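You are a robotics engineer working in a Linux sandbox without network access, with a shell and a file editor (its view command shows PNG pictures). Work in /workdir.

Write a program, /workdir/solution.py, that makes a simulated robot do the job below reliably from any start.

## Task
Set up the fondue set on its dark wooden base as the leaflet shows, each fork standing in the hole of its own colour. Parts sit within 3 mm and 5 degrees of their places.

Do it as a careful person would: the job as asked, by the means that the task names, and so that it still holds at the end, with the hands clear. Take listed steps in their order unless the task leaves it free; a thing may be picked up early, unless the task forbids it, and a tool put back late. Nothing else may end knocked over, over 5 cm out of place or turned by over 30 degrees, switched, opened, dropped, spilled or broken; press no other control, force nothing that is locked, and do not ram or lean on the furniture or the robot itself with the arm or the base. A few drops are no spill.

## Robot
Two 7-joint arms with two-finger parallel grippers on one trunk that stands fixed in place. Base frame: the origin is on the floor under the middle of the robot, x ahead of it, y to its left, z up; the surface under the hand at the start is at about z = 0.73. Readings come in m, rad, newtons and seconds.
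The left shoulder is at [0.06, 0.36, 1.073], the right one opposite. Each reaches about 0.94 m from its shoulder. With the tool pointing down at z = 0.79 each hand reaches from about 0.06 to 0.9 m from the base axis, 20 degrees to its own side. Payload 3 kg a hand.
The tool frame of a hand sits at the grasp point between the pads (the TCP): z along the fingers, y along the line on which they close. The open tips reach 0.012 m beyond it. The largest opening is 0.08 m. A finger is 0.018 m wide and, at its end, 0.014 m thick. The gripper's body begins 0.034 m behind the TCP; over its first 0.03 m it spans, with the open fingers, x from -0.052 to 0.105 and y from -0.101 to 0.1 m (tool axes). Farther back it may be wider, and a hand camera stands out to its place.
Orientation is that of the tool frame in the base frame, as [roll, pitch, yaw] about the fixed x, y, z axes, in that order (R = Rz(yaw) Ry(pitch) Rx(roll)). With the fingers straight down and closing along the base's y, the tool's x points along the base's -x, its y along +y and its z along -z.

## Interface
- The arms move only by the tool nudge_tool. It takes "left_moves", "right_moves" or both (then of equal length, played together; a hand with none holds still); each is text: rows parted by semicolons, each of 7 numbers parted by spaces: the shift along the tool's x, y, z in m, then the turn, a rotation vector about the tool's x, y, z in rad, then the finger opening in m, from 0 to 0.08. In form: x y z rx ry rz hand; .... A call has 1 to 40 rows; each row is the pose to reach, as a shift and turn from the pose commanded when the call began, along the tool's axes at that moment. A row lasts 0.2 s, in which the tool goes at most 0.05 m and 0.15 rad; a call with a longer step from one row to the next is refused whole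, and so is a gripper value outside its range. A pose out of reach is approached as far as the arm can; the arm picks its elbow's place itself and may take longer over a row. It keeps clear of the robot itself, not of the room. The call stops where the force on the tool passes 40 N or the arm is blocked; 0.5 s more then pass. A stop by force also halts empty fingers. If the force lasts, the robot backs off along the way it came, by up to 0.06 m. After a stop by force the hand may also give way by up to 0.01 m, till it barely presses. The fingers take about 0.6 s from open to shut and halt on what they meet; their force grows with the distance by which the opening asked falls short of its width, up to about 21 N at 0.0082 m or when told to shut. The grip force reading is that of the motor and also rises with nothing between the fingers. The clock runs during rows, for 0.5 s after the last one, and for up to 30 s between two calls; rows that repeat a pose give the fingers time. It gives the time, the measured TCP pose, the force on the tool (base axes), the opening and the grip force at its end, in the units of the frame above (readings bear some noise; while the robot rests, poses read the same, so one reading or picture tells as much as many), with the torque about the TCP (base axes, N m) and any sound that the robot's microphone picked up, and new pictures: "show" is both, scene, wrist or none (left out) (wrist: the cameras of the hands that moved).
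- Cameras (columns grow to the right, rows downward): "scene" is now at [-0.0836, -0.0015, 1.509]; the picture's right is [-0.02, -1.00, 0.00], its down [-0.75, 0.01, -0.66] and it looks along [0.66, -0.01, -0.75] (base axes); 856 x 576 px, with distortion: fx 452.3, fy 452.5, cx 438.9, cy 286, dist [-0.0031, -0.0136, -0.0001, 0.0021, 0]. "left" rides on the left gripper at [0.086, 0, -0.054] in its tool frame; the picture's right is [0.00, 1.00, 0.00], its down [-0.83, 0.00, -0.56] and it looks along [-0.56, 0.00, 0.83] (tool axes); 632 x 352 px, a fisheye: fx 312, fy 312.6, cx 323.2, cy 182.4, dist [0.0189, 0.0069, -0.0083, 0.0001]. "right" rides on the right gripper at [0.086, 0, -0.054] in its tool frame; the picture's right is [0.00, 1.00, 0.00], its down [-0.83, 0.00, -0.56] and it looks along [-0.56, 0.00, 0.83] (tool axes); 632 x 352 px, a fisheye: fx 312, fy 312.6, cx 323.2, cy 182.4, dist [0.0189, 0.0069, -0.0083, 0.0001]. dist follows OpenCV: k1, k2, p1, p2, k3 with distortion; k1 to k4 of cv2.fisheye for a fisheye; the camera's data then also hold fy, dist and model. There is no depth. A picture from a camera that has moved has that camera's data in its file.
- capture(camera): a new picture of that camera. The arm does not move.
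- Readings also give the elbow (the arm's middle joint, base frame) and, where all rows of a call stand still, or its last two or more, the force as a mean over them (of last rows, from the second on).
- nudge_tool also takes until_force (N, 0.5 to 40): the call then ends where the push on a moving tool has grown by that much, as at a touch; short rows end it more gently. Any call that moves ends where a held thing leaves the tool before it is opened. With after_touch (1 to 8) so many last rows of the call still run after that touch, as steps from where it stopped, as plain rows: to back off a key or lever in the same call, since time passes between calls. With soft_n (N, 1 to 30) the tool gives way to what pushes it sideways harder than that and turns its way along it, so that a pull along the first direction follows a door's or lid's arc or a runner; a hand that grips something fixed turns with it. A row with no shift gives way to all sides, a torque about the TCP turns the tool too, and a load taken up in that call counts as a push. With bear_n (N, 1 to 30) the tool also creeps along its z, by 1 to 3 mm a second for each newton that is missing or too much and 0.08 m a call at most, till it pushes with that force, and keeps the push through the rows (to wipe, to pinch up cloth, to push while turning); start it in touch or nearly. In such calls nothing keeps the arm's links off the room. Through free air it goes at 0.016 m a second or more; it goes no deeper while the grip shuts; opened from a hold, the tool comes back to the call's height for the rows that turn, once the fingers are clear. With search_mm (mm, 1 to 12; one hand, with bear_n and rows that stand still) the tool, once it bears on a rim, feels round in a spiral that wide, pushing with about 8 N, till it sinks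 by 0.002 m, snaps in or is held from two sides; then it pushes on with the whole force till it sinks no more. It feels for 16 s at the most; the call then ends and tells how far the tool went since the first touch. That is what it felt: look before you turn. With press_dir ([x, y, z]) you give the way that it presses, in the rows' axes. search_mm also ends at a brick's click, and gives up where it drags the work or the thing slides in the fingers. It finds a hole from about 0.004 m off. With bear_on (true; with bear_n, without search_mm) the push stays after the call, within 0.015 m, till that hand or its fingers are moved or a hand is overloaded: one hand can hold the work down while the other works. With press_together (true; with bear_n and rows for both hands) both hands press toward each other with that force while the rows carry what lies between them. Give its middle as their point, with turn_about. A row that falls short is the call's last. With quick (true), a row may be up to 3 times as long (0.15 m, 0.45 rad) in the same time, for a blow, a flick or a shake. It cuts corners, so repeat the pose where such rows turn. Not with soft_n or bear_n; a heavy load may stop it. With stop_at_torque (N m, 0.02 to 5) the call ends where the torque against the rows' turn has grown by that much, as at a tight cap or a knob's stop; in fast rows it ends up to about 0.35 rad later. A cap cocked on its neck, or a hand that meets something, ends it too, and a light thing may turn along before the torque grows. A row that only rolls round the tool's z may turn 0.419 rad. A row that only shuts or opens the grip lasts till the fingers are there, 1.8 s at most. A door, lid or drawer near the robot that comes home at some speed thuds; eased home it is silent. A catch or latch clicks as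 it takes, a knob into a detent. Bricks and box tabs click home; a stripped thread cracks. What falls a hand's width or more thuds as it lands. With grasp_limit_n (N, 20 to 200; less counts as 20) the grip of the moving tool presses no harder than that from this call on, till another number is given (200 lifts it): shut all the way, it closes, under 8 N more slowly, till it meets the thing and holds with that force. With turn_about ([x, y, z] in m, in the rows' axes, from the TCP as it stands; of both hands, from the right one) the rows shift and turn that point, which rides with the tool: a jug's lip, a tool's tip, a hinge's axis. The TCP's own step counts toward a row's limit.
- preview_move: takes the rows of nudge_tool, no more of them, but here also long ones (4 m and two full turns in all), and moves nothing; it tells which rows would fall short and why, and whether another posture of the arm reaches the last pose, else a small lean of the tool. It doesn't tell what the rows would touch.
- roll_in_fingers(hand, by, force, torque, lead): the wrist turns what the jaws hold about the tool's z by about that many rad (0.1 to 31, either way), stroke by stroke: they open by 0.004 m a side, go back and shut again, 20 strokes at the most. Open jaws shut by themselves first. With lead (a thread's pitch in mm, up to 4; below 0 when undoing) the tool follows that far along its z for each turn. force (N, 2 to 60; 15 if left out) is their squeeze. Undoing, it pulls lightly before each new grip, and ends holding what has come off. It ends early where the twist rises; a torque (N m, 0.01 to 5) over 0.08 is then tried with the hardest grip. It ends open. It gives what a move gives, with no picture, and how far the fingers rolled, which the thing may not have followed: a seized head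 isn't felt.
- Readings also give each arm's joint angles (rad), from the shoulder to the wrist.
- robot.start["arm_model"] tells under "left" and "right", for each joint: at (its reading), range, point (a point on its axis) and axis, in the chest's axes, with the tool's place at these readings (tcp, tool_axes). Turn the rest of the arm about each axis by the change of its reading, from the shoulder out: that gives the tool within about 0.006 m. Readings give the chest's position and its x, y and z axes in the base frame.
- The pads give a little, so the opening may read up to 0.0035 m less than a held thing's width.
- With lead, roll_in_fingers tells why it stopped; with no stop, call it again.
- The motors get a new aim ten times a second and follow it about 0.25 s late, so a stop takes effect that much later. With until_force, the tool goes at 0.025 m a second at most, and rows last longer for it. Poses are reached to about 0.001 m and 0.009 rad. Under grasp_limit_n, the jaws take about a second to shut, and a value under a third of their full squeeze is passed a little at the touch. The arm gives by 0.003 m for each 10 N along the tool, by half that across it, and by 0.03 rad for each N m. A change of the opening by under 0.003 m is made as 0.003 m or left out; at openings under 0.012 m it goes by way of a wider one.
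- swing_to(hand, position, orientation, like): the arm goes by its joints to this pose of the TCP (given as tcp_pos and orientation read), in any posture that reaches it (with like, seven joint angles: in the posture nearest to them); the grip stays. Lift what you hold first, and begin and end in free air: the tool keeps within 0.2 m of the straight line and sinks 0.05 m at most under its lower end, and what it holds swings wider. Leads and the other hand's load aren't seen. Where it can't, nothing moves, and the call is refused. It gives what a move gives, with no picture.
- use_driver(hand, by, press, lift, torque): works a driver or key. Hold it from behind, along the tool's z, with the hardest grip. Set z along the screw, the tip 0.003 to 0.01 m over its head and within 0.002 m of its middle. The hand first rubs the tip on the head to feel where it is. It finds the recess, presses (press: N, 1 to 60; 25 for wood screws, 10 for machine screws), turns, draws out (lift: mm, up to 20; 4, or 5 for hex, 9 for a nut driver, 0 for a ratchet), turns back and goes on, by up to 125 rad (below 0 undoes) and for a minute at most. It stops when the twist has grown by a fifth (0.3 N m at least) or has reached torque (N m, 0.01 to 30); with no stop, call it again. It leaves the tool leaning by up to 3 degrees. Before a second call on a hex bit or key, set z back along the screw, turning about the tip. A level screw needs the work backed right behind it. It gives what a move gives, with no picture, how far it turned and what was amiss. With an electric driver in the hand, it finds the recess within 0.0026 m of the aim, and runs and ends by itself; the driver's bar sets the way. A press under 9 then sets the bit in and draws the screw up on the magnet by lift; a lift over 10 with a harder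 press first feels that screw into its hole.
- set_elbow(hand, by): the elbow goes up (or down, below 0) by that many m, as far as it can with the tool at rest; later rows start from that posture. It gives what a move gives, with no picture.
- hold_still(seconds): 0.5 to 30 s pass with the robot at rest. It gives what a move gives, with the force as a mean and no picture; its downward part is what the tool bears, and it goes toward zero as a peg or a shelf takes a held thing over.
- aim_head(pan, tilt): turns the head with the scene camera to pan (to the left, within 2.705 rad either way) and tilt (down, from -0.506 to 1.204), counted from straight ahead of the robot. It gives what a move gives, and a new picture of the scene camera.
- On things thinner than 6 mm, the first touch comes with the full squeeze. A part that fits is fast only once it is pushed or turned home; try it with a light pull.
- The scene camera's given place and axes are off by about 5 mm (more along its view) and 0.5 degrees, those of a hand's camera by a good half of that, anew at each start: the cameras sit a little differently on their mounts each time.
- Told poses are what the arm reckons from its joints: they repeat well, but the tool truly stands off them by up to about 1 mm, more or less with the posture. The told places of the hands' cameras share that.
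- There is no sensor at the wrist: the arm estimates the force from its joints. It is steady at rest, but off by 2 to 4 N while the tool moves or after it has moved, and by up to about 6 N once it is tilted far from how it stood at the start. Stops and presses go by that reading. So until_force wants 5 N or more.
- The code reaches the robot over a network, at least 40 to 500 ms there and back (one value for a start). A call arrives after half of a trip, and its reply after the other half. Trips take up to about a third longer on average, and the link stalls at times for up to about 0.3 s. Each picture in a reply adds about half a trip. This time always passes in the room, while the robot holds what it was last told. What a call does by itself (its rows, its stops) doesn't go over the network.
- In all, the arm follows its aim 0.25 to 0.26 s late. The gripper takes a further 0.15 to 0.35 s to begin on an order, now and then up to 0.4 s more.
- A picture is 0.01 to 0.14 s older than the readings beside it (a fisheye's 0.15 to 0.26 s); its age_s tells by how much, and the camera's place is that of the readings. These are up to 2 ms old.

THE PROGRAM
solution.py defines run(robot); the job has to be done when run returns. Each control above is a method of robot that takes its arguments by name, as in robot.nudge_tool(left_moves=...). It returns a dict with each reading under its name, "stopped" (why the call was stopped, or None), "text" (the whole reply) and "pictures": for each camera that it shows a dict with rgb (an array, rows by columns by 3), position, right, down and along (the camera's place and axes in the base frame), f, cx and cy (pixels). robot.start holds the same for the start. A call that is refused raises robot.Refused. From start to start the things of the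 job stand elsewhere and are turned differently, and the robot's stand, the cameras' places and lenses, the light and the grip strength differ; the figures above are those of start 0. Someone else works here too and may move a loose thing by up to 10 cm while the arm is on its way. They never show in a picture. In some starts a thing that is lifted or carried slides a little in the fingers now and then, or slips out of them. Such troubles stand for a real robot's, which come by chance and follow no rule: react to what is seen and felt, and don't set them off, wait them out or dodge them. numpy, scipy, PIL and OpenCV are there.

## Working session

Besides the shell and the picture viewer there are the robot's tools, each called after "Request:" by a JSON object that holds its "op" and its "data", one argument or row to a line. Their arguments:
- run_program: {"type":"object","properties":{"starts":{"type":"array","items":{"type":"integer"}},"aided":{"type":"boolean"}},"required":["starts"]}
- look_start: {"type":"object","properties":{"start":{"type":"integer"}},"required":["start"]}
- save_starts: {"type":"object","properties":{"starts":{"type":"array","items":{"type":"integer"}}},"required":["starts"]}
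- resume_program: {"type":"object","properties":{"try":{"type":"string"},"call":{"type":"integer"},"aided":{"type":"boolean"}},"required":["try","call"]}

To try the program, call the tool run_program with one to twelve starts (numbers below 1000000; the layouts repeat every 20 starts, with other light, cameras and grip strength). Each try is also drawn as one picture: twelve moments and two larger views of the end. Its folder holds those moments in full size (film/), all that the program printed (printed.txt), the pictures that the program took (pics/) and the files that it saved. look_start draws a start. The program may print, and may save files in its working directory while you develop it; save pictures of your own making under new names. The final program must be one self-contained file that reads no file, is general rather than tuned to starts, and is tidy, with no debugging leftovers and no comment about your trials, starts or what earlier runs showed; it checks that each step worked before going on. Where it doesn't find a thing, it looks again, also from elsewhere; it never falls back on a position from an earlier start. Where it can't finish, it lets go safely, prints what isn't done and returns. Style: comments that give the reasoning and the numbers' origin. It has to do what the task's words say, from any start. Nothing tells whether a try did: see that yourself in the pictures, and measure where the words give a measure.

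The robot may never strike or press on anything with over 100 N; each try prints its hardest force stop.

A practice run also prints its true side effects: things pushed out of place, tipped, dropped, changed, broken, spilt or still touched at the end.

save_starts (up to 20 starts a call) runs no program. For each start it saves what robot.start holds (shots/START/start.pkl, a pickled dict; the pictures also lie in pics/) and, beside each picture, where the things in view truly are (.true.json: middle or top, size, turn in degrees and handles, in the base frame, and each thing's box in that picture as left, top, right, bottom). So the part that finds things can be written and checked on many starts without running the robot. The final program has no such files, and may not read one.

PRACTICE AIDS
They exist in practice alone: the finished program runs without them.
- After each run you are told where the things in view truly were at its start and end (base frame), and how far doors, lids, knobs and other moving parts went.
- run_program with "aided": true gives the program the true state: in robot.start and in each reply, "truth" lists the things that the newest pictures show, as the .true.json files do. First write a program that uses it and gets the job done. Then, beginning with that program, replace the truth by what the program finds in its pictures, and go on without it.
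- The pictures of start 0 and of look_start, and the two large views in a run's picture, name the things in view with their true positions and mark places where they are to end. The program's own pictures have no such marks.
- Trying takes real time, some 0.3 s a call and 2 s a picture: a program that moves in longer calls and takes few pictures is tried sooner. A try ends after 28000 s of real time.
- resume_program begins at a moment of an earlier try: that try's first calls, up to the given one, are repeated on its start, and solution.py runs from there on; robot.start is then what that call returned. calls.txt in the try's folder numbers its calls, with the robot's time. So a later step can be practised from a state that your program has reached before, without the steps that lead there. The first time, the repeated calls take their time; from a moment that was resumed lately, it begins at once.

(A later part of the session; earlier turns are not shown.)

```bash
cd /workdir; cat src/50_moves.py src/40_table.py
```

```text
# ---------------------------------------------------------------------------------------------
# Choosing grips, viewpoints and routes
# ---------------------------------------------------------------------------------------------

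TURNS = np.radians(np.arange(0, 360, 7.5))
STAND_OFF = 0.07                # from here, over its grip, the camera sees the whole of a part
MOST_LEAN = np.radians(65)      # beyond this, what is said of the posture no longer holds
MEETING_PLACE = np.array([0.52, 0.0, 1.06])     # in easy reach of both arms, and over everything


def stack(poses):
    return np.array([pose.p for pose in poses]), np.array([pose.R for pose in poses])


class Grips:
    """All grips on a part at one pose, by style and by turn about its axis: whether they are
    possible for an arm (score over 0), and how good they are (merit). With `at_hand`, only those
    count that are right under the hand as it stands."""

    def __init__(self, arm, heights, part, pose, askew=False, side_grips=None, at_hand=False):
        self.arm, self.part, self.pose, self.sideways = arm, part, pose, bool(side_grips)
        turns = [Pose(R=rot(turn * Z)) for turn in TURNS]
        self.local = [[turn @ grip for turn in turns] for grip in side_grips or part.grips()]
        p, R = (np.array(a) for a in zip(*map(stack, self.local)))
        self.allowed = part.can_grip(p, R, askew) | self.sideways
        p, R = self.tools = pose(p), pose.R @ R
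        posture = Posture(arm, p + STAND_OFF * Z, R)
        lean = np.arccos(np.clip(-R[..., 2, 2], -1, 1))
        turn = np.arccos(np.clip((np.sum(R * arm.pose.R, (-1, -2)) - 1) / 2, -1, 1))
        # The hand comes straight down till its tips are 4 mm beyond the top, then along the axis.
        self.along = 0 if self.sideways else part.height - part.grip_height + 0.016
        way = np.minimum(np.linalg.norm((p + self.along * pose.axis - arm.pose.p)[..., :2], axis=-1), 0.1)
        self.score = np.minimum(posture.ease, (MOST_LEAN - lean) / 0.15)
        if at_hand:
            self.score[(way > 0.02) | (turn > 0.2)] = -1
        ok = self.score > 0
        self.score[ok] = np.minimum(self.score[ok], arm.score(
            heights, p[ok], R[ok], part.opening, np.mean(part.widths)))
        # Best are an upright hand that needs little moving, and fingers clear of clutter.
        tips = carried(fingers(part.opening).points(0.007), p, R)
        amid_clutter = np.mean(tips[..., 2] < heights.clutter.within(0.005)[heights.cells(tips)], -1)
        self.merit = (0.15 * self.score - 0.25 * lean - 0.03 * np.abs(posture.roll) - 0.02 * turn
                      - 0.3 * way - np.sqrt(amid_clutter))

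    def avoid(self, points):
        """Marks down the grips that bring the hand near these points of the other hand. The two
        fingers' tips do come to 11 mm of each other."""
        tree, ok = KDTree(points), self.score > 0
        for skin, ample in ((fingers(self.part.opening).points(0.007), 0.01), (HAND_SKIN, 0.025)):
            gaps = tree.query(carried(skin, *self.tools)[ok], distance_upper_bound=ample)[0].min(-1)
            self.score[ok] = np.minimum(self.score[ok], 2 * gaps / ample - 1)
        return self


class Transfer:
    """The best way for one arm to take a part from one pose to another with a single grip."""

    def __init__(self, source, target):
        part = self.part = source.part
        self.arm, self.sideways = source.arm, source.sideways
        self.to_hand_over = False
        turn = TURNS[None, :] - TURNS[:, None]
        fits = np.abs(wrap(turn, part.period)) < 1e-3 if part.period and not self.sideways else True
        score = np.minimum(source.score[:, :, None], target.score[:, None, :])
        score = np.where(source.allowed[:, :, None] & fits, score, -1)
        merit = np.where(score > 0, score + source.merit[:, :, None] + target.merit[:, None, :], -9)
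        best = style, i, j = np.unravel_index(np.argmax(merit), merit.shape)
        self.score, self.merit = score[best], merit[best]
        self.source, self.target = source.pose, spun(target.pose, turn[i, j])
        self.tool = self.source @ source.local[style][i]
        clear = self.tool.shifted(source.along * self.source.axis)
        self.way_in = [clear.shifted((STAND_OFF - source.along) * Z), clear, self.tool]


def best_transfer(pairs):
    return max(itertools.starmap(Transfer, pairs), key=lambda transfer: transfer.merit)


def plan_transfer(sources, arms, heights, target, stages):
    """A transfer by one of these sets of grips straight to the target or, where no grip suits
    both ends well, to that one of the `stages` from which the best second one leads there."""
    def grips(pose):
        return {arm: Grips(arm, heights, sources[0].part, pose) for arm in arms}

    def best(sources, targets):
        return best_transfer((source, targets[source.arm]) for source in sources)

    targets = grips(target)
    plan = best(sources, targets)
    # A second handling has its own risk, so it must gain a third of the ample room.
    worth = plan.score + 0.33
    for stage in stages:
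        if worth > 0.6:
            break
        first = best(sources, grips(stage))
        if first.score > worth:
            second = best(grips(first.target).values(), targets)
            if second.score > worth:
                plan, worth = first, min(first.score, second.score)
    return plan


def plan_sideways(heights, rod, poses, targets, to_hand_over, at_hand):
    """A transfer that takes a rod from the side, as it is at one of these poses, to one of the
    targets, which are listed for each arm."""
    grips = partial(Grips, heights=heights, part=rod, side_grips=rod.side_grips(to_hand_over))
    plan = best_transfer(pair for arm in targets for pair in itertools.product(
        [grips(arm, pose=pose, at_hand=at_hand) for pose in poses],
        [grips(arm, pose=pose) for pose in targets[arm]]))
    plan.to_hand_over = to_hand_over
    return plan


def held_up(arm, rod):
    """Poses in which a rod is held out to the other hand, so tilted that neither has to lean far."""
    turns = [rot(-arm.mirror * np.radians(degrees) * X) for degrees in (45, 60, 75)]
    return [Pose(MEETING_PLACE - R @ rod.middle, R) for R in turns]


def plan_viewpoint(arms, heights, target, distance, slant, facing):
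    """The arm and tool pose whose camera has a free view of a point from this distance, or from
    a little further if need be, and as nearly as may be at this slant from the vertical and
    toward `facing`."""
    R = np.array([tool_turn(yaw, np.radians(lean)) for yaw in TURNS[::2] for lean in range(-30, 31, 15)])
    along = R @ CAMERA_MOUNT.axis
    options = []
    for arm, further in itertools.product(arms, (0, 0.05, 0.1)):
        p = target - (distance + further) * along - R @ CAMERA_MOUNT.p
        sight = target - np.linspace(0.06, distance, 40)[:, None] * along[:, None]
        scores = [arm.score(layer, p, R, FULL_OPENING) for layer in (heights, heights.clutter)]
        score = np.minimum.reduce([*scores, heights.gap(sight, 0.01) / 0.01])
        merit = (score - 0.05 * np.abs(Posture(arm, p, R).roll) - 5 * further
                 - 0.3 * np.linalg.norm(p - arm.pose.p, axis=1)
                 - 0.4 * np.abs(np.arccos(-along[:, 2]) - slant) + np.minimum(along @ facing, 0.4))
        options += [(merit[i], arm, Pose(p[i], R[i])) for i in np.flatnonzero(score > 0.3)]
    if not options:
        raise Trouble("no hand camera can get a view there")
    return max(options, key=lambda option: option[0])[1:]


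def turning(arm, start, goal):
    """The tool's orientation as a function of the share of the way, and the whole angle. The
    lean and the turn about the vertical are blended apart, and the turn goes the way round
    that keeps the last joint within its range."""
    leans, yaws, rolls = [], [], []
    for pose in (start, goal):
        lean, away = swing(-Z, pose.axis), pose.p - arm.shoulder
        leans.append(rotvec(lean))
        yaws.append(Pose(R=lean.T @ pose.R @ DOWN).yaw)
        rolls.append(np.arctan2(away[1], away[0]) - arm.mirror * Posture(arm, pose.p, pose.R).roll)
    lean, turn = leans[1] - leans[0], rolls[1] - rolls[0]
    turn += wrap(yaws[1] - yaws[0] - turn)
    return (lambda t: rot(leans[0] + t * lean) @ rot((yaws[0] + t * turn) * Z) @ DOWN,
            abs(turn) + np.linalg.norm(lean))


def plan_route(arm, heights, goal, load=None):
    """Rows that take the tool up, across and down to `goal`, no higher than the things on the
    way demand, and round them where that is shorter. `load` is a held part's skin, in the tool
    frame."""
    start = arm.pose
    orientation, angle = turning(arm, start, goal)
    skin = np.concatenate([HAND_SKIN, fingers(arm.width).points(0.01)] + [load] * (load is not None))
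    aside = unit(np.cross(Z, goal.p - start.p))
    corners = [(start.p + goal.p) / 2] + [start.p + share * (goal.p - start.p) + offset * aside
                                          for share in (0.05, 0.5, 0.95)
                                          for offset in (-0.2, -0.13, -0.07, 0.07, 0.13, 0.2)]
    routes = []
    for corner in corners:
        way = np.array([start.p, corner, goal.p])
        lengths = np.cumsum([1e-9, *np.linalg.norm(np.diff(way, axis=0), axis=1)])
        t = np.linspace(0, 1, int(max(lengths[-1] / 0.012, angle / 0.06)) + 2)
        p = np.column_stack([np.interp(t * lengths[-1], lengths, c) for c in way.T])
        R = np.array([orientation(share) for share in t])
        body, wrist = carried(skin, p, R), Posture(arm, p, R).skin()
        lack = np.max([below - layer.gap(points, sideways) for layer, points, (sideways, below) in (
            (heights, body, AMPLE_UNDER_WAY), (heights.clutter, body, AMPLE_UNDER_WAY),
            (heights, wrist, AMPLE_WRIST))], 0)
        # Each point is as high as its neighbours need, and the way rises and falls just once.
        z = np.pad(p[:, 2] + np.maximum(lack, 0), 1, "edge")
        z = np.max([z[:-2], z[1:-1], z[2:]], 0)
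        p[:, 2] = np.minimum(np.maximum.accumulate(z), np.maximum.accumulate(z[::-1])[::-1])
        ease = Posture(arm, p, R).ease.min()
        cost = lengths[-1] + 3 * p[:, 2].max() - 0.2 * ease + 5 * (ease < -0.2)
        routes.append((cost, ease, [start, *map(Pose, p, R), goal]))
    _, ease, poses = min(routes, key=lambda route: route[0])
    if ease < -0.3:
        raise Trouble(f"the {arm.side} arm has no way there within its reach")
    # Rows of 25 mm are an easy pace, at which corners are cut by a few mm only.
    return straight(poses, 0.025)


# ---------------------------------------------------------------------------------------------
# Finding things, and what is known of the table
# ---------------------------------------------------------------------------------------------

TABLE_LEVEL = 0.73              # as given; the base's fit then tells it more finely
# How far things may stand from where they are expected, as (three shifts, three turns).
BASE_FROM_AFAR = (0.008, 0.008, 0.008, 0.004, 0.004, 0.015)
BASE_FROM_NEAR = (0.002, 0.002, 0.0015, 0.004, 0.004, 0.006)
IN_SOCKET = (0.003, 0.003, 0.001, 0.02, 0.02, 0.03)
ON_END = (0.008, 0.008, 0.001, 0.01, 0.01, 0)
LYING = (0.005, 0.002, 0.008, 0.03, 0.1, 0)     # x across the rod and level, z along it
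LOCATED = (0.002, 0.002, 0.002, 0.01, 0.01, 0)
# What one picture leaves open of a rod's pose, with z along the line of sight and x across the rod.
ONE_SIDED = (0.0015, 0.003, 0.015, 0.2, 0.02, 0.02)
HELD_UP = (0.003, 0.003, 0.005, 0.08, 0.08, 0)
# A lost part may be anywhere this near to where it was last known, and stand on a block.
DOUBT = Solid([(0.0, 0.07, BLOCK_TOP, BLOCK_TOP)]).points(FINE)


def slopes(view, z):
    """The picture redrawn on the height map's cells, as if all that it shows lay at height z:
    for each colour, the slope of its logarithm, as a complex number."""
    pixels = view.project(HeightMap.places(z))
    shade = np.log(view.read(pixels) + 25)
    return (cv2.Sobel(shade, -1, 0, 1) + 1j * cv2.Sobel(shade, -1, 1, 0)) * view.frames(pixels)[..., None]


def peaks(scores, count):
    """The cells of the highest peaks that stand at least 2 cm apart."""
    cells = np.argwhere((scores >= cv2.dilate(scores, np.ones((17, 17)))) & (scores > 0))
    return [tuple(cell) for cell in cells[np.argsort(-scores[tuple(cells.T)])[:count]]]


def cell_place(cell, z):
    return np.append(HeightMap.ORIGIN + np.multiply(cell, HeightMap.CELL), z)


def roundness(view, circles, level):
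    """For each cell, how well the picture's edges run round it on these circles (radius, height
    over `level`)."""
    votes = 0
    for radius, z in circles:
        slope = slopes(view, level + z)
        # Squaring a slope doubles its angle, so it counts the same whichever side is lighter.
        edges = np.sum(slope ** 2, -1) / (np.sum(np.abs(slope) ** 2, -1) + 0.5)
        offsets = grid(*[(radius + 0.008, HeightMap.CELL)] * 2) @ [1, 1j]
        band = np.exp(-0.5 * ((np.abs(offsets) - radius) / 0.002) ** 2)
        ring = band / band.sum() * np.exp(2j * np.angle(offsets))
        votes += (cv2.filter2D(edges.real.astype(np.float32), -1, ring.real)
                  + cv2.filter2D(edges.imag.astype(np.float32), -1, ring.imag))
    return votes


def bars(view, rod, level, where):
    """The places and directions of the clearest bars of a rod's colour and size at this level,
    among the cells `where`."""
    radius, bottom, top = rod.barrel
    pixels = view.project(HeightMap.places(level))
    likeness = rod.likeness(view.read(pixels)).astype(np.float32)
    offsets = grid(*[((top - bottom) / 2, HeightMap.CELL)] * 2) @ [1, 1j]
    angles, scores = np.radians(np.arange(0, 180, 7.5)), []
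    for angle in angles:
        local = offsets * np.exp(-1j * angle)
        strips = [np.exp(-0.5 * ((local.imag - side * (radius + 0.007)) / 0.002) ** 2)
                  * (np.abs(local.real) < 0.4 * (top - bottom)) for side in (0, 1, -1)]
        middle, left, right = (cv2.filter2D(likeness, -1, strip / strip.sum()) for strip in strips)
        scores.append(middle - np.maximum(left, right))
    scores = np.array(scores) * view.frames(pixels) * where
    return [(cell_place(cell, level), heading(angles[np.argmax(scores[:, cell[0], cell[1]])]))
            for cell in peaks(scores.max(0), 12)]


def resting(floor, rod, place, way, eye):
    """The pose in which a rod rests on the floor and looks, from `eye`, as if its barrel were at
    `place` and it pointed along `way`; straight up stands for a rod on end. One picture tells a
    thin thing's distance and pitch poorly, so each pitch is slid along the line of sight as far as
    it can go, and the lowest of them is kept."""
    radius, bottom, top = rod.barrel
    spine = np.arange(0, rod.height, 0.004)
    radii = np.where((spine >= bottom) & (spine < top), radius, 0.002)
    sight = unit(place - eye)
    slides = place + np.arange(-0.25, 0.1, 0.0005)[:, None, None] * sight
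    slides = slides[np.logical_and.accumulate(floor.gap(slides) > 0)]
    across = unit(np.cross(way, sight))
    level = unit(np.cross(across, Z) * (np.cross(across, Z) @ way))
    axes = [Z] if way is Z else [rot(np.radians(pitch) * across) @ level for pitch in np.arange(-75, 76, 2.5)]
    poses = []
    for axis in axes:
        underside = np.outer(spine - rod.barrel_middle[2], axis) - np.outer(radii, Z) * np.hypot(*axis[:2])
        R = upright((0, 0, 0), np.arctan2(axis[1], axis[0]) + np.pi / 2).R @ rot(np.arccos(axis[2]) * X)
        poses += [Pose(middle[0] - R @ rod.barrel_middle, R)
                  for middle in slides[floor.gap(underside + slides) > 0][-1:]]
    return min(poses, key=lambda pose: pose(rod.surface.mean(0))[2], default=Pose(place))


def fit_rod(view, rod, pose, sigma):
    """Fits a rod that is in no socket, and so may be turned about its barrel's middle."""
    return search([view], rod.outline, Guess(pose, sigma, pose @ Pose(rod.barrel_middle)))


def base_guesses(view):
    """Poses at which six round marks lie like the base's paint rings."""
    level = TABLE_LEVEL + BOARD_THICKNESS
    marks = roundness(view, [(PAINT_RADIUS, BLOCK_TOP), (FORK_HOLE_RADIUS, BLOCK_TOP)], level)
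    marks = cv2.dilate(marks, np.ones((3, 3)))
    yaws, scores = np.radians(np.arange(0, 180, 2)), []
    for yaw in yaws:
        steps = np.round(FORK_HOLES @ rot(yaw * Z).T / HeightMap.CELL).astype(int)[:, :2]
        scores.append(sum(np.roll(marks, -step, (0, 1)) for step in steps))
    scores = np.array(scores)
    return [upright(cell_place(cell, level), yaws[np.argmax(scores[:, cell[0], cell[1]])] + end)
            for cell in peaks(scores.max(0), 3) for end in (0, np.pi)]


def find_base(view):
    """The best fit of base and board anywhere in a picture from afar."""
    return max((search([view], base_outline, Guess(pose, [0.006, 0.006, 0.006, 0, 0, 0.02]))
                for pose in base_guesses(view)), key=lambda fit: fit.support)


def find_leaflet(view, base):
    """The leaflet stands along the side of the board that bears the racks, facing it."""
    side = BOARD[1][1] + LEAFLET_DEPTH + 0.01
    guesses = [Guess(base @ upright((x, side, -BOARD_THICKNESS), np.pi), [0.04, 0.02, 0, 0, 0, 0.05])
               for x in np.linspace(-0.3, 0.3, 7)]
    return max((search([view], leaflet_outline, guess) for guess in guesses),
               key=lambda fit: fit.support * fit.in_view).pose


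def fit_round(view, part, pose, shift, tilt):
    """Fits a round part that stands near `pose`. Its turn is sought all round if the picture
    holds the whole of it; else, where one stray edge could pass for its marks, only nearby."""
    def guess(pose, sigma):
        # The top is what shows best, so a tilt is counted about that.
        return Guess(pose, sigma, pose @ Pose(part.height * Z))

    def evidence(pose):
        found, in_sight = part.marks_found(view, pose)
        return found - 0.5 * in_sight           # up to half of them lie on some edge by chance

    fit = search([view], lambda eye: part.unhidden(part.edges(eye), eye),
                 guess(pose, [shift, shift, 0.004, tilt, tilt, 0]))
    if part.period:
        whole = view.frames(view.project(fit.pose(part.skin))).mean() > 0.9
        span = part.period / 2 if whole else 0.1
        # Steps of 1 mm at its rim, which is two or three pixels in a close view.
        turned = max((spun(fit.pose, turn) for turn in np.arange(-span, span, 0.001 / part.radius)),
                     key=evidence)
        fit = search([view], part.outline, guess(turned, [0.002, 0.002, 0.002, 0.03, 0.03, 0.04]))
    return fit


class Table:
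    """The base's pose, and all else relative to it, so that a better look at the base sets the
    rest right as well."""

    def __init__(self, base, leaflet):
        self.base, self.leaflet = base, base.inv() @ leaflet
        self.parts = []
        self.clutter = np.zeros((0, 3))

    def of(self, kind):
        return [part for part in self.parts if isinstance(part, kind)]

    def standing(self, *but):
        return [part for part in self.parts if part.pose is not None and part not in but]

    def screens(self, but=None):
        """What may hide things from a camera, without the part or the FIXTURES looked at."""
        return ([(self.base, FIXTURES)] * (but is not FIXTURES) + [(self.base @ self.leaflet, LEAFLET)]
                + [(self.base @ part.pose, part) for part in self.standing(but)])

    def heights(self, *but):
        level = self.base.p[2] - BOARD_THICKNESS
        heights = HeightMap(level, HeightMap(level))
        heights.add(self.base(np.concatenate(
            [FIXTURE_SURFACE, self.leaflet(LEAFLET_SURFACE)]
            + [part.pose(part.surface) for part in self.standing(*but)])))
        heights.clutter.add(self.base(np.concatenate(
            [self.clutter] + [DOUBT + part.pose.p + part.height * Z
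                              for part in self.standing(*but) if part.lost])))
        return heights

    def beyond_board(self, level):
        """How far each cell of the height map is outside the board."""
        local = self.base.inv()(HeightMap.places(level))[..., :2]
        return np.max(np.maximum(BOARD[0][:2] - local, local - BOARD[1][:2]), -1)

    def note_clutter(self, view):
        """Clear edges round the board that no known thing explains are taken as the rims of
        other things, up to 45 mm high. The wood's grain stays under the threshold."""
        level = self.base.p[2] - BOARD_THICKNESS
        floor = HeightMap.places(level)
        outside = self.beyond_board(level)
        bare = (outside > 0) & (outside < 0.25)
        bare[bare] = view.behind(self.screens()).sees(floor[bare])
        bare = cv2.erode(bare.astype(np.uint8), np.ones((9, 9))) > 0
        rims = floor[bare & (np.sum(np.abs(slopes(view, level)) ** 2, -1) > 0.5)]
        sight = view.pose.p - rims
        self.clutter = self.base.inv()(np.concatenate(
            [rims + z * sight / sight[:, 2:] for z in (0.015, 0.03, 0.045)]))

    def is_free(self, part, pose):
        """Whether the middle of a part at this pose would be outside all that is known."""
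        middle = pose(part.middle)
        bodies = [(Pose(), (*BLOCKS[1][1][:2], DECK)),
                  (self.leaflet, (LEAFLET_HALF, LEAFLET_DEPTH, LEAFLET_HEIGHT))]
        bodies += [(other.pose @ Pose(other.middle), other.middle + 0.7 * other.radius * (X + Y))
                   for other in self.standing(part) if not other.lost]
        return not any(np.all(np.abs(body.inv()(middle)) < half) for body, half in bodies)

    def vacant(self, part):
        """The poses in which a rod could stand in a socket that no other part takes up."""
        return [Pose(socket) for socket in part.sockets
                if all(np.linalg.norm(other.pose.p - socket) > 0.01 for other in self.standing(part))]

    def open_places(self, rod):
        """The few poses in which a rod would lie flat on the board with the most room round it."""
        heights, spine = self.heights(rod), np.linspace(0, rod.height, 20)[:, None] * Z
        poses = [self.base @ upright(spot + (0, 0.06, rod.barrel[0]), quarter * np.pi / 2)
                 @ Pose(R=rot(np.pi / 2 * X)) @ Pose(-rod.middle)
                 for spot in grid((0.3, 0.025), (0.05, 0.05), (0, 1)).reshape(-1, 3) for quarter in range(4)]
        poses = [pose for pose in poses if heights.gap(pose(spine), 0.03) > 0]
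        return sorted(poses, key=lambda pose: -sum(heights.gap(pose(spine), margin)
                                                   for margin in (0.06, 0.1, 0.14)))[:6]

    def measure_rod(self, view, rod, pose):
        # A rod that is in a socket is nearer to its middle than an earlier look can tell.
        socket = rod.socket_at(pose)
        if socket:
            return search([view], rod.outline, Guess(self.base @ socket, IN_SOCKET))
        pose, on_end = self.base @ pose, pose.tilt < UPSET
        if rod.located and not rod.lost:
            return fit_rod(view, rod, pose, LOCATED)
        rested = resting(self.heights(*self.of(Rod)), rod, pose(rod.barrel_middle),
                         Z if on_end else pose.axis, view.pose.p)
        return fit_rod(view, rod, rested, ON_END if on_end else LYING)

    def locate(self, rod, first, second):
        """Fits a fallen rod to the view in which it was last measured and to one more at once."""
        views, pose = [view.behind(self.screens(rod)) for view in (first, second)], self.base @ rod.pose
        sight = unit(pose(rod.barrel_middle) - first.pose.p)
        across = unit(np.cross(pose.axis, sight))
        frame = Pose(pose(rod.barrel_middle), np.column_stack([across, np.cross(sight, across), sight]))
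        fit = search(views, rod.outline, Guess(pose, ONE_SIDED, frame))
        rod.located = self.note(rod, fit if rod.shows(views[0], fit) else None)

    def measure(self, view, part, pose):
        """The fit of a part near a pose in the base's frame, or None if it isn't seen there."""
        view = view.behind(self.screens(part))
        if isinstance(part, Rod):
            fit = self.measure_rod(view, part, pose)
            # Many things look like a fork's handle, so a lost one must show its steel too.
            needed = 0.4 * (part.lost and not part.socket_at(self.base.inv() @ fit.pose))
        else:
            fit = fit_round(view, part, self.base @ pose, 0.005, 0.1)
            # The head camera's word on the turn is only a first guess; a hand's must be sure.
            needed = 0.6 if view.arm else 0.0
        if part.period and needed:
            found, in_sight = part.marks_found(view, fit.pose)
            if found < needed * max(in_sight, 16):
                return None
        return fit if part.shows(view, fit) else None

    def note(self, part, fit):
        """Takes a part's pose from a fit, or counts it as lost if there is none."""
        part.located &= not part.lost
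        part.lost = fit is None
        if fit:
            part.pose = self.base.inv() @ fit.pose
            part.fallen = isinstance(part, Rod) and not part.socket_at(part.pose)
        part.askew |= part.fallen
        return not part.lost

    def round_guesses(self, view, part):
        level = self.base.p[2] + part.stands_at
        return [upright(cell_place(cell, level))
                for cell in peaks(roundness(view, part.circles, level), 8)]

    def rod_guesses(self, view, rod):
        """Poses in which a fallen rod, lying or on end, would look like a bar in the picture. A
        hand camera is trusted with that up to 0.5 m, where the rod is 6 pixels wide."""
        level, eye = self.base.p[2] + rod.barrel[0], view.pose.p
        where = self.beyond_board(level) < 0.35
        if view.arm:
            where &= np.linalg.norm(HeightMap.places(level) - eye, axis=-1) < 0.5
        floor, guesses = self.heights(*self.of(Rod)), []
        for place, way in bars(view, rod, level, where):
            guesses += [resting(floor, rod, place, end * way, eye) for end in (1, -1)[:1 + bool(rod.period)]]
            # One that stands on end points away from under the camera.
            if abs(unit(np.cross(way, eye - place))[2]) < 0.15:
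                guesses.append(resting(floor, rod, place, Z, eye))
        view = view.behind(self.screens(rod))
        return [pose for pose in guesses if view.sees(pose(rod.patch_points)).any()]

    def find(self, view, part, decoys=()):
        """Searches the whole picture for a part, except at the places of things that have already
        passed for it; notes its pose and tells if it is there."""
        guesses = (self.rod_guesses if isinstance(part, Rod) else self.round_guesses)(view, part)
        poses = [self.base.inv() @ guess for guess in guesses] + self.vacant(part)
        fits = [self.measure(view, part, pose) for pose in [part.pose, *poses]
                if pose and self.is_free(part, pose)]
        twins = [(twin, (self.base @ twin.pose).inv()) for twin in self.standing(part)
                 if type(twin) is type(part) and not twin.lost]

        def is_new(fit):
            # What lies in line with another part of its kind is that part, seen at a wrong depth.
            beyond = 2 * fit.pose(part.patch_points.mean(0)) - view.pose.p
            return (self.is_free(part, self.base.inv() @ fit.pose)
                    and not any(twin.hides(local([beyond]), local(view.pose.p)) for twin, local in twins)
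                    and all(np.linalg.norm(fit.pose(part.middle) - decoy) > 0.03 for decoy in decoys))

        fits = [fit for fit in fits if fit and is_new(fit)]
        best = max(fits, key=lambda fit: fit.support * np.sqrt(fit.in_view), default=None)
        return self.note(part, best)
```

```bash
cd /workdir; cat src/30_kit.py
```

```text
# ---------------------------------------------------------------------------------------------
# The kit. Sizes were measured in close views and by touch. Each part's frame has its origin in
# the middle of its underside and z along its axis; the base's x runs along its length.
# ---------------------------------------------------------------------------------------------

DECK, BLOCK_TOP, BOARD_THICKNESS = 0.020, 0.045, 0.009
FORK_HOLES = np.array([[x, y, BLOCK_TOP] for x in (-0.127, 0.127) for y in (0.05, 0.0, -0.05)])
LEG_HOLES = np.array([0.059 * heading(a) + DECK * Z for a in np.radians([90, 210, 330])])
PAINT_RADIUS, FORK_HOLE_RADIUS, LEG_HOLE_RADIUS, RECESS_RADIUS = 0.013, 0.006, 0.0041, 0.029
# Against the wood, brass has less blue for its green, the red enamel less green for its red, and
# paper more blue for its red.
GOLD_INSIDE, RED_INSIDE, PALE_INSIDE = unit([[0, -0.6, 1], [-0.5, 1, 0.3], [0.4, 0, -1]])
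FINE = 0.002                    # spacing of the points that fill the height map

# The base lies in a nest of battens on the parts board, which also bears the racks and rails.
BOARD = ((-0.42, -0.093, -BOARD_THICKNESS), (0.42, 0.217, 0.0))
BLOCKS = (((-0.145, -0.075, 0), (-0.109, 0.075, BLOCK_TOP)),
          ((0.109, -0.075, 0), (0.145, 0.075, BLOCK_TOP)))
FORK_RACK = ((0.167, 0.139, 0), (0.413, 0.165, 0.030))
LEG_RACK = ((-0.158, 0.149, 0), (-0.032, 0.175, 0.011))
FIXTURES = Solid(boxes=[
    BOARD, *BLOCKS, FORK_RACK, LEG_RACK, ((-0.145, -0.075, 0), (0.145, 0.075, DECK)),
    ((-0.155, -0.085, 0), (0.155, 0.085, 0.006)),
    ((-0.369, -0.088, 0), (-0.361, 0.052, 0.008)), ((-0.299, -0.088, 0), (-0.291, 0.052, 0.008))])
FIXTURE_SURFACE = FIXTURES.points(FINE)
FORK_SLOTS = np.array([[0.185 + 0.042 * i, 0.152, 0.0] for i in range(6)])
LEG_SLOTS = np.array([[-0.05 - 0.045 * i, 0.162, 0.003] for i in range(3)])

BASE_MARKS = Edges.join(
    [circle(PAINT_RADIUS, BLOCK_TOP, BRIGHT_INSIDE, 24, hole) for hole in FORK_HOLES]
    + [circle(FORK_HOLE_RADIUS, BLOCK_TOP, DARK_INSIDE, 16, hole) for hole in FORK_HOLES]
    + [circle(LEG_HOLE_RADIUS, DECK, DARK_INSIDE, 16, hole) for hole in LEG_HOLES])


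def base_marks(eye):
    """The paint rings and holes, which give the base's pose finely from close by."""
    return BASE_MARKS


def base_outline(eye):
    """What shows of the base and its board from afar; it tells their two ends apart."""
    return Edges.join([BASE_MARKS, box_outline(*BOARD, eye, ANY, 0.02)]
                      + [box_outline(*block, eye, DARK_INSIDE, 0.01) for block in BLOCKS])


# The leaflet is a sheet that leans back on two ribs and a foot plate; y points to its reader.
LEAFLET_HALF, LEAFLET_DEPTH, LEAFLET_HEIGHT, LEAFLET_RIDGE = 0.21, 0.0965, 0.265, -0.0575
LEAFLET = Solid(boxes=[
    ((-LEAFLET_HALF, np.interp(z, (0, LEAFLET_HEIGHT), (-LEAFLET_DEPTH, LEAFLET_RIDGE - 0.004)), z),
     (LEAFLET_HALF, np.interp(z, (0, LEAFLET_HEIGHT), (LEAFLET_DEPTH, LEAFLET_RIDGE)),
      z + LEAFLET_HEIGHT / 20)) for z in np.arange(20) * LEAFLET_HEIGHT / 20])
LEAFLET_SURFACE = LEAFLET.points(FINE)


def leaflet_outline(eye):
    """The sheet's top and sides, and its foot (from the front) or the plate's (from behind)."""
    top, front, back = (np.array([0, y, z]) for y, z in (
        (LEAFLET_RIDGE, LEAFLET_HEIGHT), (LEAFLET_DEPTH, 0), (-LEAFLET_DEPTH, 0.002)))
    side, from_behind = LEAFLET_HALF * X, eye[1] < 0
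    foot = back if from_behind else front
    pieces = [line(top - side, top + side, Z, PALE_INSIDE, 40),
              line(foot - side, foot + side, -Z, PALE_INSIDE, 40)]
    for end in (side, -side):
        pieces.append(line(top + end, front + end, end, PALE_INSIDE, 20))
        pieces.append(line(back + end, front + end, end, PALE_INSIDE, 12 * from_behind))
    return Edges.join(pieces)


GREY = (0.6, 1.5)               # blue over red of a colourless thing in any light; wood has 0.5
AIMED_MISFIT = 0.67             # a third of the job's tolerance is kept in hand for errors of sight
UPSET = 0.12                    # three times the tilt that a socket allows a rod


class Part(Solid):
    """One part of the set: its shape, its look and how it is held. Its seat and its likeliest
    pose are in the base's frame; it has no pose while it is held or before it is first found."""

    shape = ()                  # tubes, and boxes if any
    circles = ()                # (radius, height) of those that show from afar; a rod has none
    patch = ()                  # (radius, height) of circles on which its colour is read
    blueness = (0.0, np.inf)    # the range of its blue as a share of its red
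    stands_at = 0.0             # how far over the board it is laid out
    period = 0.0                # the turn after which it looks and fits the same; 0 if round
    grip_radius = 0.0           # where the TCP stands: 0 on the axis, else astride a wall
    grip_height = 0.0
    widths = ()                 # the least and the most that the fingers read when they hold it
    opening = FULL_OPENING
    leans = (-45, 45)           # the hand's least and greatest lean on it, in degrees
    over_flange = False         # whether the finger tips stand just above a part of it
    sink = 0.0                  # how far it goes into what holds it
    sockets = ()                # for a rod, the places where it can stand
    top_shows = True            # whether a picture tells how high it is between the pads

    def __init__(self, pose=None):
        super().__init__(*self.shape)
        self.name = type(self).__name__.lower()
        self.surface, self.skin = self.points(FINE), self.points(0.008)
        self.height, self.radius = self.surface[:, 2].max(), self.tubes[:, 1].max()
        self.middle = self.height / 2 * Z
        self.patch_points = np.concatenate([ring_points(r, z, 24) for r, z in self.patch])
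        self.pose, self.lost = pose, pose is None
        self.fallen = False                     # whether it is a rod that is in no socket
        self.located = False                    # whether such a rod has been seen from two sides
        self.askew = False                      # whether a mishap may have turned it unseen
        self.gripped = self.in_hand = None      # its pose in the tool frame: at first, and now
        self.seat, self.rests_on = None, []
        self.displaced = []                     # the forks moved out of its way, with their places
        self.tries, self.allowed = 0, AIMED_MISFIT

    # Its look

    def edges(self, eye):
        """The edges of its body, for a camera at `eye`."""
        raise NotImplementedError

    def marks(self, eye):
        """Further edges, which tell how a round body is turned."""
        return []

    def unhidden(self, pieces, eye):
        edges = Edges.join(pieces)
        return edges.only(~self.hides(edges.points, eye))

    def outline(self, eye):
        return self.unhidden(self.edges(eye) + self.marks(eye), eye)

    def marks_found(self, view, pose):
        """How many points of its marks lie on edges of the picture, and how many are in sight."""
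        edges, normals, _ = edges_in_sight(view, lambda eye: self.unhidden(self.marks(eye), eye), pose)
        pixels = view.project(pose(edges.points))
        found, weight = match_edges(view, pixels, normals, edges.contrast, 2)
        return np.sum(weight * (np.abs(np.sum((found - pixels) * normals, 1)) < 1.6)), len(weight)

    def colour_in(self, view, pose):
        colours = view.colours(pose(self.patch_points))
        return np.median(colours, 0) + 1 if len(colours) else None

    def shows(self, view, fit):
        """Whether a fit is one of this part, by its edges and by its colour."""
        colour = self.colour_in(view, fit.pose)
        return fit.support > 0.45 and fit.in_view > 0.25 and (
            colour is None or self.blueness[0] < colour[2] / colour[0] < self.blueness[1])

    # Its grips

    def grips(self):
        """Tool poses in the part's frame; turned about the part's axis they give all others."""
        grips = []
        for lean in np.radians(np.arange(self.leans[0], self.leans[1] + 1, 7.5)):
            # A leaning finger's corner reaches lower than its tip.
            rise = (0.009 * abs(np.sin(lean)) + 0.012 * (np.cos(lean) - 1)) * self.over_flange
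            grips += [Pose((0, y, self.grip_height + rise), tool_turn(0, lean))
                      for y in {self.grip_radius, -self.grip_radius}]
        return grips

    def can_grip(self, p, R, askew):
        return np.ones(p.shape[:-1], bool)

    def readings(self, pose):
        """The poses that look the same as this one, yet call for other grips."""
        return [pose]

    def feel_turn(self, width):
        """How far it is turned from what was thought, by the width at which it is held."""
        return 0.0

    # Its seat

    @property
    def aim(self):
        """The seat, moved most of the way to where the parts under it were seen to stand."""
        offsets = [below.pose.p - below.seat.p for below in self.rests_on]
        return self.seat.shifted(0.7 * np.mean(offsets, 0) * (1, 1, 0)) if offsets else self.seat

    @property
    def misfit(self):
        """How far from its seat it was last seen, as a share of the job's 3 mm and 5 degrees."""
        if self.lost or self.pose is None or self.seat is None:
            return np.inf
        off = self.seat.inv() @ self.pose
        turn = wrap(off.yaw, self.period) if self.period else 0
        return max(np.linalg.norm(off(self.middle) - self.middle) / 0.003,
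                   np.hypot(off.tilt, turn) / np.radians(5))


class Cup(Part):
    shape = ([(0.025, 0.028, 0.0, 0.036), (0.0, 0.025, 0.0, 0.003)],)
    circles = ((0.025, 0.036), (0.028, 0.036))
    patch, blueness = ((0.008, 0.0355), (0.016, 0.0355)), GREY
    grip_height, widths, opening, sink = 0.027, (0.052, 0.059), 0.076, 0.0105

    def edges(self, eye):
        # The polished wall mirrors the wood around it; only the bright lip stands out.
        return [circle(0.025, 0.0356, DARK_INSIDE, 64), circle(0.028, 0.0349, BRIGHT_INSIDE, 64)]


class Crown(Part):
    shape = ([(0.0, 0.024, 0.0, 0.006), (0.0, 0.029, 0.006, 0.010), (0.0105, 0.0145, 0.010, 0.024)],)
    circles = ((0.029, 0.009), (0.0105, 0.024))
    patch, blueness = ((0.017, 0.010), (0.026, 0.010)), (0.0, 0.72)
    period = np.pi / 6
    grip_height, widths, opening, sink = 0.0245, (0.025, 0.032), 0.052, 0.006
    leans, over_flange = (-30, 30), True
    DOTS = Edges.join([circle(0.0025, 0.010, DARK_INSIDE, 8, 0.022 * heading(a))
                       for a in np.radians(np.arange(0, 360, 30))])

    def edges(self, eye):
        return [rim(0.0288, 0.009, 1, 1, eye, GOLD_INSIDE), rim(0.0288, 0.0067, 1, -1, eye, GOLD_INSIDE),
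                circle(0.01075, 0.0235, DARK_INSIDE, 32)]

    def marks(self, eye):
        return [self.DOTS]


class Ring(Part):
    shape = ([(0.047, 0.071, 0.0, 0.009)],)
    circles = ((0.071, 0.006), (0.047, 0.006))
    patch, blueness = ((0.052, 0.009), (0.066, 0.009)), GREY
    stands_at = 0.008
    period = 2 * np.pi / 3
    grip_radius, grip_height, widths, opening, sink = 0.059, 0.009, (0.021, 0.028), 0.044, 0.0095
    leans = (-22.5, 22.5)
    HOLES = Edges.join([circle(0.0045, 0.009, ANY, 20, hole) for hole in LEG_HOLES])

    def edges(self, eye):
        return [rim(r, z, wall, face, eye, DARK_INSIDE, count=72)
                for r, wall in ((0.071, 1), (0.047, -1))
                for z, face in ((0.0086, 1), (0.0005, -1))]

    def marks(self, eye):
        return [self.HOLES]

    def can_grip(self, p, R, askew):
        """Between the holes, so that the pins come up clear of the fingers."""
        return np.linalg.norm(p[..., None, :2] - LEG_HOLES[:, :2], axis=-1).min(-1) > 0.02


class Pot(Part):
    shape = ([(0.0712, 0.0745, 0.024, 0.079), (0.0, 0.069, 0.013, 0.024), (0.0, 0.046, 0.0, 0.013)],
             [((-0.019, 0.070, 0.058), (0.019, 0.091, 0.0652)),
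              ((-0.019, -0.091, 0.058), (0.019, -0.070, 0.0652))])
    circles = ((0.071, 0.079), (0.0745, 0.079))
    patch, blueness = ((0.04, 0.079), (0.06, 0.079)), GREY
    period = np.pi
    grip_radius, grip_height, widths, opening, sink = 0.073, 0.066, (0.0008, 0.0075), 0.030, 0.0065
    leans = (-22.5, 22.5)

    def edges(self, eye):
        return [circle(0.071, 0.0778, -RED_INSIDE, 120), fillet(0.0744, 0.0795, 1, 0.0024, eye, count=120),
                flanks(0.0744, 0.025, 0.070, eye, count=16),
                fillet(0.0744, 0.009, -1, 0.015, eye, count=120)]

    def marks(self, eye):
        # The boxes above are the handles' cores; their skins lie 1 mm further out, rounded.
        handles = Edges.join([box_outline(low - 0.001, high + 0.001, eye, ANY, 0.0015, 0.0042)
                              for low, high in self.boxes])
        return [handles.only(np.abs(handles.points[:, 1]) > 0.078)]

    def can_grip(self, p, R, askew):
        """Beside a handle, and with the camera on that side, so that it sees the handle."""
        beside = np.abs(p[..., 0])
        return (beside > 0.034) & (beside < 0.064) & (R[..., 0, 0] * p[..., 0] < 0)


class Collar(Part):
    shape = ([(0.040, 0.070, 0.0, 0.005), (0.040, 0.076, 0.005, 0.008), (0.040, 0.043, 0.008, 0.024)],)
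    circles = ((0.076, 0.007), (0.040, 0.024))
    patch, blueness = ((0.055, 0.008), (0.069, 0.008)), GREY
    grip_radius, grip_height, widths, opening, sink = 0.0415, 0.0225, (0.0008, 0.0075), 0.026, 0.0065
    leans, over_flange = (-22.5, 22.5), True

    def edges(self, eye):
        return [rim(0.076, 0.008, 1, 1, eye, count=96), rim(0.076, 0.006, 1, -1, eye, count=96),
                rim(0.043, 0.0235, 1, 1, eye, crease=ANY), circle(0.0399, 0.0235)]


class Rod(Part):
    """A part that stands only in a socket. One that has fallen is taken from the side, and the
    other hand then takes it from there as if it stood."""

    barrel = ()                 # radius, bottom and top of its thick stretch
    holds = ()                  # the heights at which it is held out to the other hand

    @property
    def barrel_middle(self):
        return np.mean(self.barrel[1:]) * Z

    def likeness(self, colours):
        """A measure that is higher on its barrel than on what is around."""
        raise NotImplementedError

    def socket_at(self, pose):
        """The pose, nearest to this one, in which it stands in a socket; None if it is in none."""
        return next((upright(socket, pose.yaw) for socket in self.sockets
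                     if pose.tilt < UPSET and np.linalg.norm(socket - pose.p) < 0.01), None)

    def side_grips(self, to_hand_over):
        """Tool poses across it, which stop the finger tips 1.5 mm short of what it lies on. For
        the other hand to take it, the camera and the hand's lean must keep away from its top."""
        holds = self.holds if to_hand_over else np.arange(0.008, self.height - 0.005, 0.02)
        grips = []
        for z, side, degrees in itertools.product(holds, (1, -1), range(45, 136, 15)):
            if not to_hand_over or degrees >= 75 and z + 0.11 < self.grip_height or (
                    degrees >= 90 and side == 1):
                lean = np.radians(degrees)
                short = 0.012 * np.sin(lean) + 0.009 * abs(np.cos(lean)) - self.barrel[0] + 0.0015
                grips.append(Pose((-side * short, 0, z), tool_turn(0, side * lean)))
        return grips


class Leg(Rod):
    shape = ([(0.0, 0.00375, 0.0, 0.087), (0.0, 0.0073, 0.008, 0.079)],)
    barrel = (0.0073, 0.008, 0.079)
    patch, blueness = ((0.0073, 0.03), (0.0073, 0.055)), GREY
    grip_height, widths, opening, sink = 0.060, (0.011, 0.018), 0.030, 0.008
    sockets = (*LEG_SLOTS, *(LEG_HOLES - sink * Z))
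    holds = (0.018, 0.028)

    def edges(self, eye):
        return [flanks(0.0073, 0.010, 0.077, eye, DARK_INSIDE, 24),
                rim(0.0073, 0.008, 1, -1, eye, DARK_INSIDE, count=32),
                rim(0.0073, 0.079, 1, 1, eye, DARK_INSIDE, ANY, count=32)]

    def likeness(self, colours):
        return -np.log(colours.mean(-1) + 10) - 2 * np.linalg.norm(tint_of(colours), axis=-1)

    def readings(self, pose):
        return [pose, pose @ Pose(self.height * Z, rot(np.pi * X))][:1 + (pose.tilt > UPSET)]


class Fork(Rod):
    shape = ([(0.0, 0.0052, 0.0, 0.088), (0.0, 0.002, 0.088, 0.165)],
             [((-0.004, -0.0004, 0.165), (0.004, 0.0004, 0.194))])
    barrel = (0.0052, 0.0, 0.088)
    patch = ((0.001, 0.045), (0.001, 0.06), (0.001, 0.075))
    period = np.pi
    grip_height, widths, opening, sink = 0.175, (0.0008, 0.012), 0.018, 0.035
    leans = (-30, 22.5)         # beyond these its lower end is behind the pads, or out of the picture
    sockets = (*FORK_SLOTS, *(FORK_HOLES - sink * Z))
    holds = (0.01, 0.025, 0.04, 0.055, 0.075, 0.11)
    STEM = Solid(shape[0])
    # The head is a Y of wire. Its two branches show well; the tines are mostly between the pads.
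    BRANCHES = [Pose(0.165 * Z, rot(slant * Y)) for slant in (0.29, -0.29)]
    HEAD = (0.0081, 0.0027)     # what the fingers read across both tines, and on their flat
    tint = None                 # of its handle, once that has been seen

    def edges(self, eye):
        # It is seen against the holes and their paint, whose rims must not pass for its own.
        contrast = ANY if self.tint is None else -unit(self.tint)
        return [flanks(0.0052, 0.003, 0.085, eye, contrast, 16),
                rim(0.0051, 0.0, 1, -1, eye, contrast, count=32),
                rim(0.0052, 0.0882, 1, 1, eye, contrast, count=32)]

    @property
    def top_shows(self):
        """The branches serve where its turn is known and the pads don't lie flat on them."""
        return not self.askew and (self.pose is not None or abs(self.gripped.R[1, 1]) < 0.5)

    def marks(self, eye):
        """Its steel: the shaft and the branches."""
        if not self.top_shows:
            return [flanks(0.002, 0.1, 0.16, eye, count=16)]
        return [flanks(0.002, 0.1, 0.16, eye, count=10)] + [
            flanks(0.0012, 0.005, 0.0095, pose.inv()(eye), count=8).placed(pose) for pose in self.BRANCHES]

    def unhidden(self, pieces, eye):
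        edges = Edges.join(pieces)
        return edges.only(~self.STEM.hides(edges.points, eye))

    def likeness(self, colours):
        tints, hue = tint_of(colours), unit(self.tint)
        return np.maximum(tints @ hue - np.linalg.norm(np.cross(tints, hue), axis=-1), 0)

    def shows(self, view, fit):
        """Its thin edges are matched by chance more often, so its colour must be in sight, unless
        it is just where it was known to be. The glossy handle mirrors the wood, which moves its hue
        by up to 35 degrees and takes up to a third of its tint; steel and wood have under half."""
        colour = self.colour_in(view, fit.pose)
        if fit.support < 0.55 or fit.in_view < 0.25:
            return False
        if colour is None:
            return self.tint is not None and not self.lost and fit.support > 0.8
        return self.tint is None or tint_of(colour) @ unit(self.tint) > max(
            np.cos(np.radians(42)) * np.linalg.norm(tint_of(colour)), 0.5 * np.linalg.norm(self.tint))

    def can_grip(self, p, R, askew):
        """Across both tines, which keeps it from turning; if it may be askew, by their flat, as
        the pads then turn it square."""
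        return np.abs(R[..., int(askew), 1]) > 0.999

    def readings(self, pose):
        return [spun(pose, turn) for turn in np.arange(6 if self.fallen else 1) * np.pi / 6]

    def feel_turn(self, width):
        """Friction can hold the head skewed between the pads. Which way is not felt, so the two
        are tried in turn; from the width across the tines on, it is nearer to that than to flat."""
        across, flat = self.HEAD
        self.askew &= width > flat + 0.0013
        if not self.askew:
            return 0.0
        if width > across - 0.0003:
            return np.pi / 2
        return (-1) ** self.tries * (np.arcsin(width / np.hypot(across, flat)) - np.arctan2(flat, across))
```

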